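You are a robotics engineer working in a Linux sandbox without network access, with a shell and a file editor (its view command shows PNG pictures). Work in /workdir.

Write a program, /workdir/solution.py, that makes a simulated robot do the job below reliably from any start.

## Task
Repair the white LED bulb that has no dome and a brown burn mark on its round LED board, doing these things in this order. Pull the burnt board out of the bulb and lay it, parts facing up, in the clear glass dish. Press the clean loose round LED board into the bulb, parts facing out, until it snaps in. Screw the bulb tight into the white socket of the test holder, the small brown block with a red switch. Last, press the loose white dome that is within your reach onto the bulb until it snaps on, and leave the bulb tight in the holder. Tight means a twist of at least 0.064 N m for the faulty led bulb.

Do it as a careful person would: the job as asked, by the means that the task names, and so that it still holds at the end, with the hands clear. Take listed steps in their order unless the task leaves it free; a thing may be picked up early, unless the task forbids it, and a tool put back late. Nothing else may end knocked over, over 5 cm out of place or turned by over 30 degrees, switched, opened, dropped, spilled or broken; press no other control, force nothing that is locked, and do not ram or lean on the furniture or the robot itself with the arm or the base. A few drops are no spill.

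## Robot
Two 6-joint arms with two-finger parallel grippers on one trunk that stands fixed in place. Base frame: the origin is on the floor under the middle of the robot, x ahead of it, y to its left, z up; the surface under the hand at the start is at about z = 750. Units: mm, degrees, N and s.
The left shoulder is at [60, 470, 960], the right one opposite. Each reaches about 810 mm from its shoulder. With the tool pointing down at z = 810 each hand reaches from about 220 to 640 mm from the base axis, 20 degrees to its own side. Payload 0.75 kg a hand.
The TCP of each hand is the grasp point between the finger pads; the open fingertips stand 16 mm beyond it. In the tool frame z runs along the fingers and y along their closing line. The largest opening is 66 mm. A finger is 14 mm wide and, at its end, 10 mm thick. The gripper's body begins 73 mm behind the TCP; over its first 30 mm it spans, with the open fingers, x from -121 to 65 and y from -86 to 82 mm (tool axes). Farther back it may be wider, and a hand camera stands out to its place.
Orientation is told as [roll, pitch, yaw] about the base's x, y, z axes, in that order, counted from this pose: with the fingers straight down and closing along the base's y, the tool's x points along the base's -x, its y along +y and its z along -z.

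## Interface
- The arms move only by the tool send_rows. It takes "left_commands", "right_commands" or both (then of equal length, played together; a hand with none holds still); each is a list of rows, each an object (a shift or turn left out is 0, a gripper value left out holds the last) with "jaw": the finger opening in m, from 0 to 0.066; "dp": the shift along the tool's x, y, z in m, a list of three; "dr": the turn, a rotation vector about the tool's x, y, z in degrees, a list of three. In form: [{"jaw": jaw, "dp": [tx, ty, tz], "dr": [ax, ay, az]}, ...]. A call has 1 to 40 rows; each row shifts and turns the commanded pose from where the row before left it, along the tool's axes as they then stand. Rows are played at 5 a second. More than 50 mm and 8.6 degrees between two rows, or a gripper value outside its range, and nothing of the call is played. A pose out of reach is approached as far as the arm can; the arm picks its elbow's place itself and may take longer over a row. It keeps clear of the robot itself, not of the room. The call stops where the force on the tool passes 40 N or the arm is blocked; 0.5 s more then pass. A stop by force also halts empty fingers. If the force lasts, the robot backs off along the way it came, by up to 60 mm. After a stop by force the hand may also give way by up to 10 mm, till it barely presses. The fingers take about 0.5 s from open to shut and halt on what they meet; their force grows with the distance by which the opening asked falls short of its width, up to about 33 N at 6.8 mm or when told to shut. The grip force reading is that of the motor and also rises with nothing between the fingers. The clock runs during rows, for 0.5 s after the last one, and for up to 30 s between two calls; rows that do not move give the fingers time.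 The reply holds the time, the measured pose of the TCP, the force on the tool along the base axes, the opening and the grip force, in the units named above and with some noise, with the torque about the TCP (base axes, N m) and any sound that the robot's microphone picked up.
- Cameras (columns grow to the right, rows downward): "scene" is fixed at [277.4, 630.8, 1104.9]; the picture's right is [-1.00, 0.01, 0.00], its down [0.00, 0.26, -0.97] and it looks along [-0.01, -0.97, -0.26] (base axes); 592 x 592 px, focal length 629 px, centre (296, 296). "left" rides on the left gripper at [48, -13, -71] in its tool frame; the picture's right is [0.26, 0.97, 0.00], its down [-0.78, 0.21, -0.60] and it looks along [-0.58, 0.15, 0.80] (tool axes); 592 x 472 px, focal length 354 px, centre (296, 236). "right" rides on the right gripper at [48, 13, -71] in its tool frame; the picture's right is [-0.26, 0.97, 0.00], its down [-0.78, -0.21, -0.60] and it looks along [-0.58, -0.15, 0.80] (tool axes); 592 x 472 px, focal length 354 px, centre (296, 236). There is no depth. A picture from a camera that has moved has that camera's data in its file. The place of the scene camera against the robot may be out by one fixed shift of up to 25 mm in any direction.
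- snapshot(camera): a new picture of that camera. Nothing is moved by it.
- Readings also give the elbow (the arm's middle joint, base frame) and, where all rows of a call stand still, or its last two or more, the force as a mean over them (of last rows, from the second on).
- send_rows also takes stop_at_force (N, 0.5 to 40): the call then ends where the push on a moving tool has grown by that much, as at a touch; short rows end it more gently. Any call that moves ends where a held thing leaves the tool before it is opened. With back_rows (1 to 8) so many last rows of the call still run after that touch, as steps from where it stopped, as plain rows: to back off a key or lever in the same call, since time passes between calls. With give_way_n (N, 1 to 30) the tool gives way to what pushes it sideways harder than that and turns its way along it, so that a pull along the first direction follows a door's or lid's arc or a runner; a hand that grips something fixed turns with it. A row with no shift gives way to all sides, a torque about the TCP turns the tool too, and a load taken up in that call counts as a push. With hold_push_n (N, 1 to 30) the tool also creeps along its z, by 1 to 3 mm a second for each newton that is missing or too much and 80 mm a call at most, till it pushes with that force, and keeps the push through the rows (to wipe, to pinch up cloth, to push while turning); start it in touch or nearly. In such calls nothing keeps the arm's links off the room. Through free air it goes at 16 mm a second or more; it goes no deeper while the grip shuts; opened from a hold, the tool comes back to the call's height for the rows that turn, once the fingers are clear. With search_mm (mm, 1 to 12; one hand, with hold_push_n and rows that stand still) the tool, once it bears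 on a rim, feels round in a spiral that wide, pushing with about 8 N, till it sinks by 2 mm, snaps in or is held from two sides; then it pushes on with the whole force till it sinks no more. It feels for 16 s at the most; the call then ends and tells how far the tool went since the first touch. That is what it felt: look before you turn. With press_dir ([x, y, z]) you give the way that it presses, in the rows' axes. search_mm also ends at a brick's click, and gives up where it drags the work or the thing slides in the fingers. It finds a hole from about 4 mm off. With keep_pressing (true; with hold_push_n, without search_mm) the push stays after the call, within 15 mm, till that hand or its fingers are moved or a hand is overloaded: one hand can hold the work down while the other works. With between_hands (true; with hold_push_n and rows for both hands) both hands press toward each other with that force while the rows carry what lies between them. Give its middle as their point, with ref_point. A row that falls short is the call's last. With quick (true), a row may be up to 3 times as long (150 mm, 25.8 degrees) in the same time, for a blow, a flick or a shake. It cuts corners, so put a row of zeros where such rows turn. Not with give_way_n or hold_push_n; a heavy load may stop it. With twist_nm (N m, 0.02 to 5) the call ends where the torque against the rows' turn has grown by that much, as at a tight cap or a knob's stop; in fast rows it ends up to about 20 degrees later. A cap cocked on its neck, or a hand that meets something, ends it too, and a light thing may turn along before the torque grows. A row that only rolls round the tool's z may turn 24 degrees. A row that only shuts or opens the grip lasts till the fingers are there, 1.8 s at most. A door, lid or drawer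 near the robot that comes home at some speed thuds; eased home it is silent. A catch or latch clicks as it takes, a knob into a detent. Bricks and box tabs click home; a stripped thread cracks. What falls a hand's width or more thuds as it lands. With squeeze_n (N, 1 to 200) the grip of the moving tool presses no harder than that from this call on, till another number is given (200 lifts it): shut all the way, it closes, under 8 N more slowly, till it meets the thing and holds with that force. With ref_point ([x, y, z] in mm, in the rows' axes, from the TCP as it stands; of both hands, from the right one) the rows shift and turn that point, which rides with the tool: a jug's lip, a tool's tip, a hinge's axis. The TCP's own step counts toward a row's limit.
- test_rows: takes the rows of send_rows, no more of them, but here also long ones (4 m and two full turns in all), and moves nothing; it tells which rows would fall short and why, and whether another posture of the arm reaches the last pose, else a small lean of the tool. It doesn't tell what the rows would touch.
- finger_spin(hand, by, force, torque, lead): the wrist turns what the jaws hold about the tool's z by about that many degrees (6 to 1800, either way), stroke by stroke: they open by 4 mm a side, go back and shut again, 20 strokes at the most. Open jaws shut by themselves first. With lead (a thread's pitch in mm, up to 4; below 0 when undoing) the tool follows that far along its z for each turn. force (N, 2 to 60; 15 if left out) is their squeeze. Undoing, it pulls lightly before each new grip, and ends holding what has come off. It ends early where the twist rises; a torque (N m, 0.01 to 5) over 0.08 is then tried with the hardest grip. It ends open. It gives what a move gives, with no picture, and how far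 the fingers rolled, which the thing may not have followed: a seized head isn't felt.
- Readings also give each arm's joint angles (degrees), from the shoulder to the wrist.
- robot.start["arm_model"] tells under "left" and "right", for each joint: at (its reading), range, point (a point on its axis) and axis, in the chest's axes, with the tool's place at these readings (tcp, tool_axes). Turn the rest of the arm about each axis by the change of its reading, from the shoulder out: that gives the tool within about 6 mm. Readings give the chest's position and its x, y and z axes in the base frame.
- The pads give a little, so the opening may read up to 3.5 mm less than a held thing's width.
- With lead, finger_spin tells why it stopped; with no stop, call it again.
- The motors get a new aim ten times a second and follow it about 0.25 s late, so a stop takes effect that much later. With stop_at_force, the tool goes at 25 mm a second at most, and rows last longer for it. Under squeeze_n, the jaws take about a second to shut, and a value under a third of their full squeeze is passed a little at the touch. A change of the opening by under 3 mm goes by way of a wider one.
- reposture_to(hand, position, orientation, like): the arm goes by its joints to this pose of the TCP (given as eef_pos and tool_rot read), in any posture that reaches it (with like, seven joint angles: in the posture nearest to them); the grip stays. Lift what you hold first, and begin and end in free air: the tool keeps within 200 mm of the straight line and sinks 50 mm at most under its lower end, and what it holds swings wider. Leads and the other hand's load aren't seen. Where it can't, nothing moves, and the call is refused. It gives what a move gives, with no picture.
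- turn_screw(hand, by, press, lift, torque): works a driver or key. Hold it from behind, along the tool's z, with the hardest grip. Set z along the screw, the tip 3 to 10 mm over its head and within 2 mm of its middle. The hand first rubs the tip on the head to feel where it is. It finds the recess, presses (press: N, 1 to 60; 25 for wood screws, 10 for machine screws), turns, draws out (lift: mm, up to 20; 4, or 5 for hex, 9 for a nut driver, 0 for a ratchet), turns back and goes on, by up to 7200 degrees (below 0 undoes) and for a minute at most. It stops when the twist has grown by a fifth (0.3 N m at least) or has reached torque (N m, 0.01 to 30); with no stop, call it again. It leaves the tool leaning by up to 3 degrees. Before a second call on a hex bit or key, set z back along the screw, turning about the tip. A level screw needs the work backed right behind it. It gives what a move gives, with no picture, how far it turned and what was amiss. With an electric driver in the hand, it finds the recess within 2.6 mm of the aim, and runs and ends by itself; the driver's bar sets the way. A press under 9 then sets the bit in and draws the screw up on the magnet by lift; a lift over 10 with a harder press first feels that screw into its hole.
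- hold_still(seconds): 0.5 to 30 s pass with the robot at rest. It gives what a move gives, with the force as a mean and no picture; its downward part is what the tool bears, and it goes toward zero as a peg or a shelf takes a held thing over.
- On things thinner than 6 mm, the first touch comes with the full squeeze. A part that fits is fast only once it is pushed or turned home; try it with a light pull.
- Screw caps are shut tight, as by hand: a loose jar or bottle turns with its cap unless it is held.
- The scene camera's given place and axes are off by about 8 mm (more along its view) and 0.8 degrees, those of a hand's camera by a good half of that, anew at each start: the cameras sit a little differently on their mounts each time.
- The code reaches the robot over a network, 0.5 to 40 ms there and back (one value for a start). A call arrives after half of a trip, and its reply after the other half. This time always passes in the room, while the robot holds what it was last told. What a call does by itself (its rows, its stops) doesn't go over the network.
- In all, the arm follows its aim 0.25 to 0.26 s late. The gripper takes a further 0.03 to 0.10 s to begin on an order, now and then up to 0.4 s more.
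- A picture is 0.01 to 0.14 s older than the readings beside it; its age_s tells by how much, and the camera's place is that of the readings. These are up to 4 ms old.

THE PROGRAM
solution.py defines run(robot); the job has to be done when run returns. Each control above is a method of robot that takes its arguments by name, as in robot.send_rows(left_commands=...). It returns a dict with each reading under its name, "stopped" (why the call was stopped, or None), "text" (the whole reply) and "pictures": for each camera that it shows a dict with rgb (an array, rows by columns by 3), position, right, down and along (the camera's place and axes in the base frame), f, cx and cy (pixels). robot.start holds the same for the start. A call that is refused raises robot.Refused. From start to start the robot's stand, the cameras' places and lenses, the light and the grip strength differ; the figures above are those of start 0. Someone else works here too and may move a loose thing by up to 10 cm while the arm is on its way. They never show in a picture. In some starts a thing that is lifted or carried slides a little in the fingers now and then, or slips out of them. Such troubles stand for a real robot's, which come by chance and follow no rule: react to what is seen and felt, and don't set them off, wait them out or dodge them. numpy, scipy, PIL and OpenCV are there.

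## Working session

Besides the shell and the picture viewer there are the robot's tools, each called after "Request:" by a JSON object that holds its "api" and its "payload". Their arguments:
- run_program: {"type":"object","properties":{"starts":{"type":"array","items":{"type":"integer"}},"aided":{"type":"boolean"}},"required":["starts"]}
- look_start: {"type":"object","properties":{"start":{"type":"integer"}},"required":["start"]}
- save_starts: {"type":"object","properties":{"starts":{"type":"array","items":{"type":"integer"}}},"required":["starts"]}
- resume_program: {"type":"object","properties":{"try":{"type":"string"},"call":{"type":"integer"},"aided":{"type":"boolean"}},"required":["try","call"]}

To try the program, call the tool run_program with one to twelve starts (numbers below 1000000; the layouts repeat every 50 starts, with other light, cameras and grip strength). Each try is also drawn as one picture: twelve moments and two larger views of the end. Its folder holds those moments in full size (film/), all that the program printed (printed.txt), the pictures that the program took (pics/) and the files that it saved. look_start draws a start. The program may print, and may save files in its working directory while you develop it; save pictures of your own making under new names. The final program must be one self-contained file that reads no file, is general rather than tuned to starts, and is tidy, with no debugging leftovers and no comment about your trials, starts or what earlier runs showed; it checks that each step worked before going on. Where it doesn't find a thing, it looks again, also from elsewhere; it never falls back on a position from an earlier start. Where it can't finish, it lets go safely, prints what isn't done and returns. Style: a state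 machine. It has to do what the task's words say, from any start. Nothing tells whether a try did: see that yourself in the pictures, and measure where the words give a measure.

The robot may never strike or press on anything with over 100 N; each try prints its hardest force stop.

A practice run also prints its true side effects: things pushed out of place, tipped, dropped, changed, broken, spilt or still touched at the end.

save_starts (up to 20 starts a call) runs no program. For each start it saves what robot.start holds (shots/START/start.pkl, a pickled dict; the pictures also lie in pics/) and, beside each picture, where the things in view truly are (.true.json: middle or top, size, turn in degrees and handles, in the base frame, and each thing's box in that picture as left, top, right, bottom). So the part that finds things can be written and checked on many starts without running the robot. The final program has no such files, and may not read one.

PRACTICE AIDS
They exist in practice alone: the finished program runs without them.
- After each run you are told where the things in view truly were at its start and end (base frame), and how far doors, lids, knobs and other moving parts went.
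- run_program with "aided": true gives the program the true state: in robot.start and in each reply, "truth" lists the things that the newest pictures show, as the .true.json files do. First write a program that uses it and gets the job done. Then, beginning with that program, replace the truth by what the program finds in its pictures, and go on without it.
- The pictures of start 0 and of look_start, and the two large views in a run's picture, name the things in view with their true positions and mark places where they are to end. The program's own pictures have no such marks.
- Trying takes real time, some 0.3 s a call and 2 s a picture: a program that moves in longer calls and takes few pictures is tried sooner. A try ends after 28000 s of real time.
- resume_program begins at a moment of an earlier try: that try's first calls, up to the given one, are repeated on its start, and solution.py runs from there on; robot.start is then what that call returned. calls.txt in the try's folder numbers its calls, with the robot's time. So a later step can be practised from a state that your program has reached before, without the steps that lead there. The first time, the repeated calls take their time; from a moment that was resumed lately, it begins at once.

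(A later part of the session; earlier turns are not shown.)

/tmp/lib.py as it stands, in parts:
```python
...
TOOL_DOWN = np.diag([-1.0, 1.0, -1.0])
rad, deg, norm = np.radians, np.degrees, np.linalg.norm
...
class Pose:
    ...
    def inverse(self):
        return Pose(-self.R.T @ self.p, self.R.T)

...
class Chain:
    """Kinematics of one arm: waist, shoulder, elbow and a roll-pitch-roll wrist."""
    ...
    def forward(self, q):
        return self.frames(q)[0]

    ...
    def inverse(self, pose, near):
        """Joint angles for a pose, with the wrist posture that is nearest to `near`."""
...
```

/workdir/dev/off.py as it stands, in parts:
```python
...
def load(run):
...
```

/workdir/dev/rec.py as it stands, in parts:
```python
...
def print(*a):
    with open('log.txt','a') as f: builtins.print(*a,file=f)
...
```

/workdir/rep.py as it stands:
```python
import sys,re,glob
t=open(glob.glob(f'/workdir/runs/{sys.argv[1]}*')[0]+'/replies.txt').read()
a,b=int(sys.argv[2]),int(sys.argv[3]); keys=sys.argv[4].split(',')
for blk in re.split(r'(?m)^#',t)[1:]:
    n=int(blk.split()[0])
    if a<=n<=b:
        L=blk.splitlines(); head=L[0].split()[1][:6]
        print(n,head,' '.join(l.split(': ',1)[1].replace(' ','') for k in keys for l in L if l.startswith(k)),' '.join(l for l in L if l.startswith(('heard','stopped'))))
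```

```bash
cd /workdir && cat > t.py <<'EOF'
exec(open('dev/off.py').read())
import pickle
M=pickle.load(open(glob.glob('runs/031*/moves.pkl')[0],'rb'))
st=pickle.load(open('shots/3/start.pkl','rb')); C=Chain(st,'right')
print(st['right_eef_pos'],st['right_tool_rot'],st['arm_model']['right'], C.upper,C.fore,C.hand)
R=[m for m in M if m[2]=='reposture_to']
for grp in (R[:48],R[48:]):
  for dp in (0,0.1,0.2,0.25,0.5,1,2):
    out=''
    for dr in (0,0.1,0.2,0.25,0.5,1):
        E=[];F=[]
        for m in grp[12:]:
            P=C.forward(m[5]); ang=Rotation.from_matrix(P.R@TOOL_DOWN).as_euler('xyz',degrees=True)
            p=np.round(P.p/dp)*dp if dp else P.p; ang=np.round(ang/dr)*dr if dr else ang
            q=C.inverse(Pose(p,Rotation.from_euler('xyz',ang,degrees=True).as_matrix()@TOOL_DOWN),m[6])
            E.append(deg(q-m[6])[2]); F.append(m[8][0]+m[8][1])
        out+=' %.2f'%np.corrcoef(E,F)[0,1]
    print(dp,out)
EOF
python3 t.py
```

```text
[397.9, -126.1, 972.8] [-0.5, 0.5, 0.1] {'at': [45.5, 26.31, 0.0, 69.47, 0.05, 85.02, 45.36], 'range': [[-175.0, 175.0], [-104.0, 70.0], [0.0, 0.0], [2.0, 178.0], [-175.0, 175.0], [-105.0, 126.0], [-175.0, 175.0]], 'point': [[60.0, -470.0, -48.1], [60.0, -470.0, 0.0], [60.0, -470.0, 0.0], [190.6, -337.1, 242.5], [330.1, -195.2, 222.4], [399.8, -124.2, 212.4], [398.7, -125.2, 107.6]], 'axis': [[0.0, 0.0, 1.0], [-0.7133, 0.7009, 0.0], [0.0, 0.0, 0.0], [-0.7133, 0.7009, 0.0], [0.6973, 0.7097, -0.1006], [-0.7132, 0.7009, 0.0008], [-0.0103, -0.0093, -0.9999]], 'slides': [False, False, False, False, False, False, False], 'tcp': [397.8, -126.1, 12.6], 'tool_axes': [[-1.0, -0.0016, 0.0095], [-0.0017, 1.0, -0.0093], [-0.0095, -0.0093, -0.9999]]} 305.81860636658456 299.9950999599827 199.8190431365339
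0  0.02 0.03 -0.01 -0.04 0.18 -0.11
0.1  0.05 0.06 0.00 -0.02 0.19 -0.10
0.2  0.01 0.02 -0.02 -0.05 0.17 -0.11
0.25  0.04 0.05 -0.00 -0.02 0.19 -0.10
0.5  0.03 0.04 -0.01 -0.03 0.19 -0.11
1  0.05 0.06 0.01 -0.01 0.18 -0.10
2  -0.14 -0.13 -0.15 -0.16 0.00 -0.18
0  0.82 0.83 0.79 0.76 0.78 0.48
0.1  0.82 0.83 0.79 0.76 0.78 0.48
0.2  0.83 0.83 0.79 0.77 0.78 0.48
0.25  0.83 0.83 0.79 0.76 0.78 0.49
0.5  0.84 0.84 0.80 0.77 0.77 0.51
1  0.82 0.81 0.81 0.78 0.75 0.49
2  0.61 0.61 0.59 0.59 0.60 0.45
```

```bash
cd /workdir && python3 rep.py 031 189 238 right_joint,right_eef,right_ft,right_tool | cut -c1-130; grep "^#19[12] " runs/031*/replies.txt
```

```text
189 hold_s [47.4,48.1,0.0,49.1,28.0,67.7,-63.9] [412.5,41.9,906.8] [-5.7,-4.2,0.7] [0.7,-30.9,103.8] 
190 hold_s [47.4,48.2,0.0,49.1,28.0,67.7,-63.9] [412.5,41.9,906.7] [-4.7,-4.0,0.2] [0.7,-30.9,103.8] 
191 repost [47.4,48.2,0.0,49.0,28.0,67.7,-63.9] [412.5,41.9,906.6] [1.5,0.3,1.8] [0.7,-30.9,103.7] 
192 repost [47.5,48.2,0.0,49.1,28.0,67.5,-63.9] [412.2,42.6,906.1] [9.9,8.7,3.6] [0.7,-30.9,103.7] 
193 repost [47.6,48.2,0.0,49.4,28.0,67.4,-63.9] [410.7,42.9,904.2] [10.7,10.7,4.3] [0.8,-30.8,103.7] 
194 repost [47.6,48.2,0.0,49.5,28.0,67.5,-63.9] [410.2,42.4,904.0] [-13.2,-14.5,-2.8] [1.0,-30.7,103.7] 
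195 repost [47.8,48.2,0.0,49.5,28.0,67.5,-63.9] [408.9,43.4,904.1] [-9.3,-9.6,-2.1] [1.0,-30.7,103.9] 
196 repost [47.9,48.2,0.0,49.4,28.0,67.5,-63.9] [408.2,43.8,904.1] [-6.7,-6.8,-0.9] [1.0,-30.7,104.0] 
197 repost [48.0,48.2,0.0,49.4,28.0,67.6,-63.9] [407.0,44.6,904.2] [-3.7,-4.8,-1.6] [1.0,-30.7,104.1] 
198 repost [48.1,48.2,0.0,49.4,27.9,67.6,-63.9] [406.2,45.3,904.2] [-3.4,-3.2,0.3] [1.0,-30.7,104.2] 
199 repost [48.2,48.2,0.0,49.4,27.9,67.5,-63.8] [405.5,46.0,904.1] [1.3,-0.3,2.4] [1.0,-30.7,104.2] 
200 repost [48.3,48.2,0.0,49.2,27.9,67.8,-63.7] [404.3,46.3,905.6] [-17.1,-19.1,-3.2] [1.0,-30.7,104.4] 
201 repost [48.4,48.2,0.0,49.1,27.9,67.9,-63.7] [403.7,47.0,905.6] [-8.9,-10.8,-0.3] [1.0,-30.7,104.5] 
202 repost [48.5,48.2,0.0,49.1,27.9,67.9,-63.7] [402.7,47.7,905.6] [-7.6,-9.0,0.3] [1.0,-30.7,104.6] 
203 send_r [48.5,48.2,0.0,49.1,27.9,67.9,-63.7] [402.7,47.8,905.6] [-5.7,-6.8,-0.5] [1.0,-30.7,104.6] 
204 send_r [48.5,48.2,0.0,49.0,27.9,67.9,-63.8] [402.7,47.8,905.5] [4.3,5.4,2.1] [1.0,-30.7,104.7] 
205 send_r [48.5,48.2,0.0,49.1,27.9,67.9,-63.8] [402.8,47.7,905.4] [-8.3,-8.9,-0.2] [1.0,-30.7,104.7] 
206 send_r [48.4,48.2,0.0,49.1,27.8,67.9,-63.7] [403.2,47.4,905.3] [-8.3,-7.4,0.4] [1.0,-30.6,104.5] 
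207 send_r [48.4,48.2,0.0,49.0,27.8,67.9,-63.7] [403.9,47.1,905.4] [-6.2,-7.5,-0.9] [1.0,-30.6,104.5] 
208 send_r [48.3,48.3,0.0,49.0,27.8,67.9,-63.7] [404.6,46.5,905.3] [-8.6,-7.5,-1.2] [1.0,-30.6,104.4] 
209 send_r [48.1,48.2,0.0,48.8,27.8,67.9,-63.7] [406.3,46.2,906.5] [-19.6,-18.9,-2.9] [0.8,-30.8,104.4] 
210 send_r [48.1,48.3,0.0,48.8,27.8,67.9,-63.7] [406.6,46.2,906.5] [-11.1,-12.2,-1.2] [0.8,-30.8,104.4] 
211 send_r [48.0,48.3,0.0,49.0,27.8,67.7,-63.7] [407.6,45.4,905.4] [5.6,6.9,3.6] [0.8,-30.8,104.1] 
212 send_r [48.0,48.3,0.0,49.0,27.8,67.7,-63.7] [408.1,45.0,905.3] [-5.9,-5.7,0.9] [0.8,-30.7,104.1] 
213 send_r [47.8,48.3,0.0,49.0,27.8,67.7,-63.7] [410.1,43.9,905.3] [-12.2,-12.6,-2.2] [0.8,-30.7,103.9] 
214 send_r [47.8,48.3,0.0,49.0,27.8,67.7,-63.7] [410.2,43.9,905.4] [-12.3,-11.7,-1.0] [0.8,-30.8,103.9] 
215 repost [47.6,48.3,0.0,49.3,27.8,67.6,-64.0] [410.5,42.3,903.0] [8.6,11.2,3.2] [0.9,-30.6,104.0] 
216 repost [47.6,48.3,0.0,49.4,27.8,67.5,-64.1] [410.7,42.2,902.8] [7.5,8.3,3.1] [0.9,-30.6,104.0] 
217 repost [47.6,48.3,0.0,49.4,27.8,67.5,-63.8] [410.7,42.1,902.6] [-3.7,-4.2,-1.0] [1.0,-30.6,103.6] 
218 repost [47.5,48.4,0.0,49.5,27.9,67.6,-63.8] [411.0,41.2,901.7] [8.7,9.8,4.0] [1.2,-30.5,103.5] 
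219 repost [47.5,48.4,0.0,49.9,27.9,67.4,-63.8] [410.4,40.6,899.4] [8.2,8.9,3.0] [1.5,-30.4,103.2] 
220 repost [47.5,48.4,0.0,49.9,27.9,67.4,-63.8] [410.4,40.6,899.3] [7.4,8.2,2.1] [1.5,-30.4,103.3] 
221 repost [47.5,48.4,0.0,50.4,27.9,67.2,-64.0] [409.4,39.4,895.8] [7.7,7.6,1.9] [1.7,-30.2,103.2] 
222 repost [47.5,48.4,0.0,50.4,27.9,67.2,-64.0] [409.4,39.3,895.8] [5.9,8.4,2.2] [1.8,-30.1,103.2] 
223 repost [47.5,48.4,0.0,50.5,27.9,67.5,-64.0] [408.6,38.7,895.7] [-5.2,-5.0,-1.6] [2.1,-30.0,103.2] 
224 repost [47.5,48.4,0.0,50.5,28.0,67.6,-64.0] [408.5,38.7,895.7] [4.9,6.7,3.4] [2.1,-30.1,103.1] 
225 repost [47.5,48.4,0.0,50.5,28.0,67.6,-64.0] [408.4,38.6,895.4] [7.9,10.1,3.5] [2.2,-30.1,103.1] 
226 repost [47.5,48.4,0.0,51.2,28.1,67.3,-64.2] [406.8,37.2,891.0] [-5.3,-5.7,-1.0] [2.6,-29.8,102.9] 
227 repost [47.5,48.4,0.0,51.2,28.1,67.3,-64.2] [406.9,37.2,891.1] [-5.4,-4.6,-1.9] [2.6,-29.8,102.9] 
228 repost [47.5,48.4,0.0,51.2,28.1,67.4,-64.2] [406.9,37.1,891.2] [-9.2,-9.0,-2.7] [2.7,-29.8,102.9] 
229 repost [47.5,48.4,0.0,50.5,28.0,67.8,-64.0] [407.6,37.9,895.3] [-16.9,-17.2,-4.0] [2.4,-29.9,103.1] 
230 repost [47.5,48.4,0.0,50.1,28.0,68.1,-63.9] [408.4,38.6,897.7] [-16.8,-18.2,-3.2] [2.3,-30.0,103.2] 
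231 repost [47.5,48.4,0.0,50.4,28.0,67.4,-63.9] [409.5,39.0,896.0] [11.0,11.6,2.6] [2.0,-30.2,103.0] 
232 repost [47.5,48.4,0.0,50.2,27.9,67.8,-63.8] [409.0,38.6,897.2] [-16.1,-16.6,-3.3] [2.1,-30.1,103.1] 
233 repost [47.5,48.4,0.0,49.9,27.9,67.6,-63.8] [410.2,39.6,898.7] [5.2,4.8,2.9] [1.7,-30.3,103.2] 
234 repost [47.5,48.4,0.0,49.9,27.9,67.6,-63.8] [410.2,39.6,898.6] [5.1,4.7,2.6] [1.7,-30.3,103.2] 
235 repost [47.5,48.4,0.0,49.8,27.9,67.6,-63.9] [410.5,39.8,899.6] [-16.2,-16.0,-2.6] [1.6,-30.3,103.3] 
236 repost [47.5,48.4,0.0,49.3,27.9,67.9,-63.8] [411.0,41.0,902.6] [-17.0,-18.5,-3.5] [1.4,-30.5,103.5] 
237 repost [47.5,48.4,0.0,49.2,27.9,68.1,-63.8] [410.9,41.1,903.3] [-17.9,-18.6,-3.6] [1.4,-30.5,103.5] 
238 repost [47.5,48.4,0.0,49.2,27.9,67.7,-64.0] [412.1,41.8,902.9] [4.3,6.5,2.0] [0.9,-30.7,103.8] 
#191 reposture_to {'hand': 'right', 'position': [412.8883452794478, 44.21758832464181, 918.6448465529986], 'orientation': [-0.5108242558104813, -31.668422331281775, 104.43038318693276], 'like': [47.53013570223582, 58.35371311270148, 0.0, 37.72172477619179, 28.0818509901441, 67.50621593701119, -63.8903366669027]}
#192 reposture_to {'hand': 'right', 'position': [411.9905039418967, 44.83253678514909, 918.6448465529986], 'orientation': [-0.5108242558104876, -31.668422331281775, 104.53038318693278], 'like': [47.63013570223582, 58.35371311270148, 0.0, 37.72172477619179, 28.0818509901441, 67.50621593701119, -63.8903366669027]}
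```

```bash
cd /workdir && ls && wc -l src/* dev/* && cat mk.sh && cat src/a_geometry.py src/b_arm.py
```

```text
__pycache__
an3.py
an4.py
ba.py
chk.py
chk2.py
crop.py
dev
fit.py
grid.py
kin.py
mk.sh
mont.py
pics
rep.py
runs
sheet.py
shots
solution.py
src
src_old
start0
t.py
tab.py
v
    98 src/a_geometry.py
   267 src/b_arm.py
   182 src/c_calibration.py
   307 src/d_vision.py
   133 src/e_space.py
   450 src/f_job.py
    40 dev/base.py
    66 dev/base2.py
    27 dev/common.py
    18 dev/e1.py
    28 dev/e10.py
    23 dev/e11.py
    21 dev/e12.py
    15 dev/e13.py
    22 dev/e14.py
    21 dev/e15.py
    17 dev/e16.py
    17 dev/e17.py
    23 dev/e18.py
     4 dev/e19.py
    19 dev/e2.py
    16 dev/e3.py
    29 dev/e4.py
    18 dev/e5.py
    45 dev/e6.py
    42 dev/e7.py
     8 dev/e8.py
    24 dev/e9.py
    50 dev/hooks.py
    20 dev/main.py
    64 dev/off.py
    35 dev/rec.py
     1 dev/resume.txt
    23 dev/x1.py
  2173 total
#!/bin/bash
echo "$1 $2" > /workdir/dev/resume.txt
cat /workdir/src/[a-f]_*.py /workdir/dev/rec.py /workdir/dev/hooks.py /workdir/dev/main.py $3 > /workdir/solution.py
python3 -m pyflakes /workdir/solution.py 2>/dev/null || python3 -m py_compile /workdir/solution.py
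[ -n "$1" ] && grep -h "== $2 " /workdir/runs/$1*/log.txt /workdir/runs/$1*/printed.txt 2>/dev/null
true
from dataclasses import dataclass, field
from enum import Enum
from itertools import product

import cv2
import numpy as np
from scipy import ndimage
from scipy.spatial.transform import Rotation

# ---------------------------------------------------------------------------
# Geometry (mm; radians unless a name or a call says degrees)
# ---------------------------------------------------------------------------
EX, EY, UP = np.eye(3)
TOOL_DOWN = np.diag([-1.0, 1.0, -1.0])
rad, deg, norm = np.radians, np.degrees, np.linalg.norm


class Trouble(Exception):
    """A step did not work; the state machine decides how to go on."""


class Stopped(Trouble):
    """The robot ended a move early."""


def turn(vector):
    return cv2.Rodrigues(np.asarray(vector, float))[0]


def turn_vector(matrix):
    return Rotation.from_matrix(matrix).as_rotvec()


def skew(v):
    return np.cross(np.eye(3), np.asarray(v)[..., None, :])


def unit(v):
    return v / norm(v, axis=-1, keepdims=True)


def wrap(angle):
    return (angle + np.pi) % (2 * np.pi) - np.pi


def heading(angle):
    return np.stack([np.cos(angle), np.sin(angle), np.zeros_like(angle)], -1)


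def circle(count):
    return heading(np.arange(count) * 2 * np.pi / count)


def bearing(v):
    return np.arctan2(v[1], v[0])


def tool_axes(camera_side, lean=0.0):
    """Fingers down, the hand's camera toward a bearing, the wrist leaning to that side (degrees)."""
    return turn(UP * rad(camera_side + 180)) @ turn(-EY * rad(lean)) @ TOOL_DOWN


@dataclass
class Pose:
    p: np.ndarray
    R: np.ndarray = field(default_factory=lambda: np.eye(3))

    def __matmul__(self, other):
        return Pose(self.p + self.R @ other.p, self.R @ other.R)

    def inverse(self):
        return Pose(-self.R.T @ self.p, self.R.T)

    def place(self, points):
        return np.asarray(points, float) @ self.R.T + self.p

    def shifted(self, shift):
        return Pose(self.p + shift, self.R)

    def spun(self, degrees):
        """Turned about its own z."""
        return Pose(self.p, self.R @ turn(UP * rad(degrees)))

    def toward(self, other, part):
        swing = turn_vector(other.R @ self.R.T)
        return Pose(self.p + part * (other.p - self.p), turn(part * swing) @ self.R)

    def gap(self, other):
        """Distance in mm and angle in degrees to another pose."""
        return norm(other.p - self.p), deg(norm(turn_vector(other.R @ self.R.T)))

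    @property
    def tilt(self):
        return deg(np.arccos(np.clip(self.R[2, 2], -1, 1)))

    @property
    def yaw(self):
        return deg(bearing(self.R[:, 0]))


# ---------------------------------------------------------------------------
# Arms
# ---------------------------------------------------------------------------
JAW_OPEN = 66.0
FINGERTIP = np.array([3.45, 0.0, 16.0])
JOINT_LOW = rad([-170, -85, 8, -170, -100, -170])
JOINT_HIGH = rad([170, 79, 160, 170, 123, 170])
FRICTION_BAND = rad([0.15, 1.05, 0.33, 0.16, 0.18, 0.1])
ROW_MM, ROW_DEG, ROWS_PER_CALL = 48.0, 8.2, 40


class Chain:
    """Kinematics of one arm: waist, shoulder, elbow and a roll-pitch-roll wrist."""

    def __init__(self, start, hand):
        model = start["arm_model"][hand]
        points = np.array(model["point"])
        self.shoulder = points[1] + start["chest position"]
        self.upper = norm(points[3] - points[1])
        self.fore = norm(points[5] - points[3])
        self.hand = norm(model["tcp"] - points[5])
        self.mirror = np.sign(model["axis"][0][2])

    def frames(self, q):
        """The tool's pose, and a point and the direction of each joint's axis."""
        waist = turn(UP * q[0])
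        elbow = self.shoulder + self.upper * waist @ [np.sin(q[1]), 0, np.cos(q[1])]
        fore = waist @ turn(EY * (q[1] + q[2]))
        wrist = elbow + self.fore * fore[:, 2]
        rolled = fore @ turn(UP * q[3])
        tool = rolled @ turn(EY * q[4]) @ turn(UP * q[5])
        points = np.array([self.shoulder, self.shoulder, elbow, wrist, wrist, wrist])
        axes = np.array([UP, waist[:, 1], waist[:, 1], fore[:, 2], rolled[:, 1], tool[:, 2]])
        return Pose(wrist + self.hand * tool[:, 2], tool), points, axes

    def forward(self, q):
        return self.frames(q)[0]

    def jacobian(self, q, point):
        _, points, axes = self.frames(q)
        return np.vstack([np.cross(axes, point - points).T, axes.T])

    def inverse(self, pose, near):
        """Joint angles for a pose, with the wrist posture that is nearest to `near`."""
        reach = pose.p - self.hand * pose.R[:, 2] - self.shoulder
        cosine = (reach @ reach - self.upper ** 2 - self.fore ** 2) / (2 * self.upper * self.fore)
        elbow = np.arccos(np.clip(cosine, -1, 1))
        shoulder = np.arctan2(norm(reach[:2]), reach[2]) - np.arctan2(
            self.fore * np.sin(elbow), self.upper + self.fore * np.cos(elbow))
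        waist = bearing(reach)
        rest = (turn(UP * waist) @ turn(EY * (shoulder + elbow))).T @ pose.R
        roll, pitch = bearing(rest[:, 2]), np.arccos(np.clip(rest[2, 2], -1, 1))
        if abs(wrap(roll - near[3])) > np.pi / 2:
            roll, pitch = wrap(roll + np.pi), -pitch
        spin = bearing((turn(UP * roll) @ turn(EY * pitch)).T @ rest[:, 0])
        return np.array([waist, shoulder, elbow, roll, pitch, spin])


def within_limits(q):
    return bool(np.all(q >= JOINT_LOW) and np.all(q <= JOINT_HIGH))


@dataclass
class View:
    """A picture with the pose of its camera (x right, y down, z along)."""
    rgb: np.ndarray
    f: float
    centre: np.ndarray
    camera: Pose
    arm: "Arm" = None
    joints: np.ndarray = None
    width: float = JAW_OPEN
    cover: np.ndarray = None
    light: np.ndarray = None

    def project(self, points):
        local = (np.asarray(points, float) - self.camera.p) @ self.camera.R
        return self.centre - 0.5 + self.f * local[..., :2] / np.maximum(local[..., 2:], 1.0)

    def rays(self, pixels):
        flat = (np.asarray(pixels, float) + 0.5 - self.centre) / self.f
        return unit(np.concatenate([flat, np.ones_like(flat[..., :1])], -1) @ self.camera.R.T)


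def make_view(picture):
    axes = np.array([picture["right"], picture["down"], picture["along"]]).T
    camera = Pose(np.array(picture["position"], float), Rotation.from_matrix(axes).as_matrix())
    return View(np.asarray(picture["rgb"]), picture["f"], np.array([picture["cx"], picture["cy"]]), camera)


class Rig:
    """The robot, its latest readings and all that it has heard."""

    def __init__(self, robot):
        self.robot = robot
        self.readings = robot.start
        self.sounds = []

    def call(self, control, **arguments):
        try:
            self.readings = getattr(self.robot, control)(**arguments)
        except self.robot.Refused as refusal:
            raise Trouble(f"{control} was refused: {refusal}") from None
        self.sounds += [line for line in self.readings["text"].splitlines() if line.startswith("heard")]
        return self.readings

    def heard(self, sound, since):
        return any(sound in line for line in self.sounds[since:])


class Arm:
    """One arm in calibrated coordinates: true joint angles are the readings plus `offsets`."""

    def __init__(self, rig, hand):
        self.rig, self.hand = rig, hand
        self.chain = Chain(rig.robot.start, hand)
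        self.offsets = np.zeros(6)
        self.bias = np.zeros(6)
        self.jaw = JAW_OPEN
        self.command = self.read_pose()
        camera = self.command.inverse() @ make_view(rig.robot.start["pictures"][hand]).camera
        self.mount = camera

    def reading(self, name):
        return self.rig.readings[f"{self.hand}_{name}"]

    def read_pose(self):
        axes = Rotation.from_euler("xyz", self.reading("tool_rot"), degrees=True).as_matrix()
        return Pose(np.array(self.reading("eef_pos"), float), axes @ TOOL_DOWN)

    def read_joints(self):
        forearm_roll = rad(self.reading("joint angles")[4]) * self.chain.mirror
        return self.chain.inverse(self.read_pose(), [0, 0, 0, forearm_roll])

    @property
    def joints(self):
        return self.read_joints() + self.offsets

    @property
    def pose(self):
        return self.chain.forward(self.joints)

    @property
    def width(self):
        return float(self.reading("width"))

    @property
    def twist(self):
        """The torque about the fingers' axis in N m, against a clockwise turn."""
        return -float(np.dot(self.reading("moment"), self.read_pose().R[:, 2]))

    def solve(self, pose):
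        """Joint angles for a true pose, or None out of reach. A level hand has its wrist bent upward."""
        q = self.chain.inverse(pose, np.zeros(6))
        if pose.tilt < 130 and q[4] > 0:
            q = self.chain.inverse(pose, q + np.pi)
        return q if within_limits(q - self.offsets) else None

    def viewpoint(self, target, axes, distance, slope):
        """The tool's pose that shows a point at (right, down) slopes from the camera's axis."""
        sight = axes @ self.mount.R @ unit(np.r_[slope, 1.0])
        return Pose(target - distance * sight - axes @ self.mount.p, axes)

    def look(self):
        view = make_view(self.rig.robot.snapshot(camera=self.hand)["pictures"][self.hand])
        view.arm, view.joints, view.width = self, self.read_joints(), self.width
        view.camera = self.pose @ self.mount
        return view

    def aim(self, q, before):
        """The readings to ask for so as to get to true joint angles against sag and friction."""
        lead = FRICTION_BAND * np.clip((q - before) / rad(0.05), -1, 1)
        return np.clip(q - self.offsets + self.bias + lead, JOINT_LOW - rad(3), JOINT_HIGH + rad(2))

    def learn(self, before, wanted):
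        """Take in how far a move through free air fell short."""
        asked, went = wanted - before, self.joints - before
        stuck = (np.abs(asked) > rad(0.05)) & (went * np.sign(asked) < rad(0.05))
        self.bias += np.where(stuck, 1.0, 0.6) * np.clip(asked - went, -rad(0.6), rad(0.6))

    def send(self, poses, **options):
        """Play commanded poses, one row each."""
        for first in range(0, len(poses), ROWS_PER_CALL):
            rows = []
            for pose in poses[first:first + ROWS_PER_CALL]:
                step = self.command.inverse() @ pose
                rows.append({"jaw": self.jaw / 1000, "dp": (step.p / 1000).round(7).tolist(),
                             "dr": deg(turn_vector(step.R)).round(5).tolist()})
                self.command = pose
            self.call("send_rows", **{f"{self.hand}_commands": rows}, **options)

    def call(self, control, **arguments):
        stopped = self.rig.call(control, **arguments)["stopped"]
        if stopped:
            self.command = self.read_pose()
            raise Stopped(f"the {self.hand} hand was {stopped}")

    def follow(self, path):
        """Play a path of true joint angles."""
        poses, last = [], self.joints
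        for q in path:
            before, pose = (poses or [self.command])[-1], self.chain.forward(self.aim(q, last))
            distance, angle = before.gap(pose)
            count = int(np.ceil(max(distance / ROW_MM, angle / ROW_DEG, 0.1)))
            poses += [before.toward(pose, (k + 1) / count) for k in range(count)]
            last = q
        self.send(poses)

    def straight_path(self, goals, step):
        """Joint angles along straight lines through true poses, at most `step` mm apart."""
        path = [self.joints]
        for start, goal in zip([self.pose] + goals, goals):
            distance, angle = start.gap(goal)
            count = int(np.ceil(max(distance / step, angle / 6.0, 0.1)))
            for k in range(count):
                path.append(self.chain.inverse(start.toward(goal, (k + 1) / count), path[-1]))
        return path[1:]

    def move(self, goal, step=10.0):
        """Go straight to a true pose by `step` mm a row."""
        path = self.straight_path([goal], step)
        if not within_limits(path[-1] - self.offsets):
            raise Trouble(f"the {self.hand} hand cannot reach its goal")
        self.follow(path)

    def swing(self, q):
        """Go by the joints to true joint angles, through free air."""
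        start = self.joints
        count = int(np.ceil(max(np.abs(q - start).max() / rad(90), 0.1)))
        for k in range(count):
            before, wanted = self.joints, start + (q - start) * (k + 1) / count
            aim = self.aim(wanted, before)
            pose = self.chain.forward(aim)
            angles = Rotation.from_matrix(pose.R @ TOOL_DOWN).as_euler("xyz", degrees=True)
            like = np.insert(deg(aim) * np.where([1, 0, 0, 1, 0, 1], self.chain.mirror, 1), 2, 0.0)
            self.call("reposture_to", hand=self.hand, position=pose.p.tolist(),
                      orientation=angles.tolist(), like=like.tolist())
            self.command = pose
        self.learn(before, q)

    def settle(self, goal, across=0.6, height=1.0, tries=12):
        """Bring the tool to a true pose in free air, against the joints' friction."""
        for _ in range(tries):
            miss = goal.p - self.pose.p
            if norm(miss[:2]) < across and abs(miss[2]) < height and self.pose.gap(goal)[1] < 0.8:
                return
            before = self.joints
            wanted = self.chain.inverse(goal, before)
            self.follow([wanted])
            self.learn(before, wanted)
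        if self.pose.gap(goal)[0] > 3 + 2 * height:
            raise Trouble(f"the {self.hand} hand does not get to its goal")

    def roll(self, degrees, step, **options):
        """Turn clockwise about the fingers' axis."""
        count = int(np.ceil(abs(degrees) / step))
        self.send([self.command @ Pose(np.zeros(3), turn(UP * rad(degrees) * (k + 1) / count))
                   for k in range(count)], **options)

    def rest(self):
        self.send([self.command])

    def grip(self, width, squeeze=200):
        self.jaw = width
        self.send([self.command] * 2, squeeze_n=squeeze)
```

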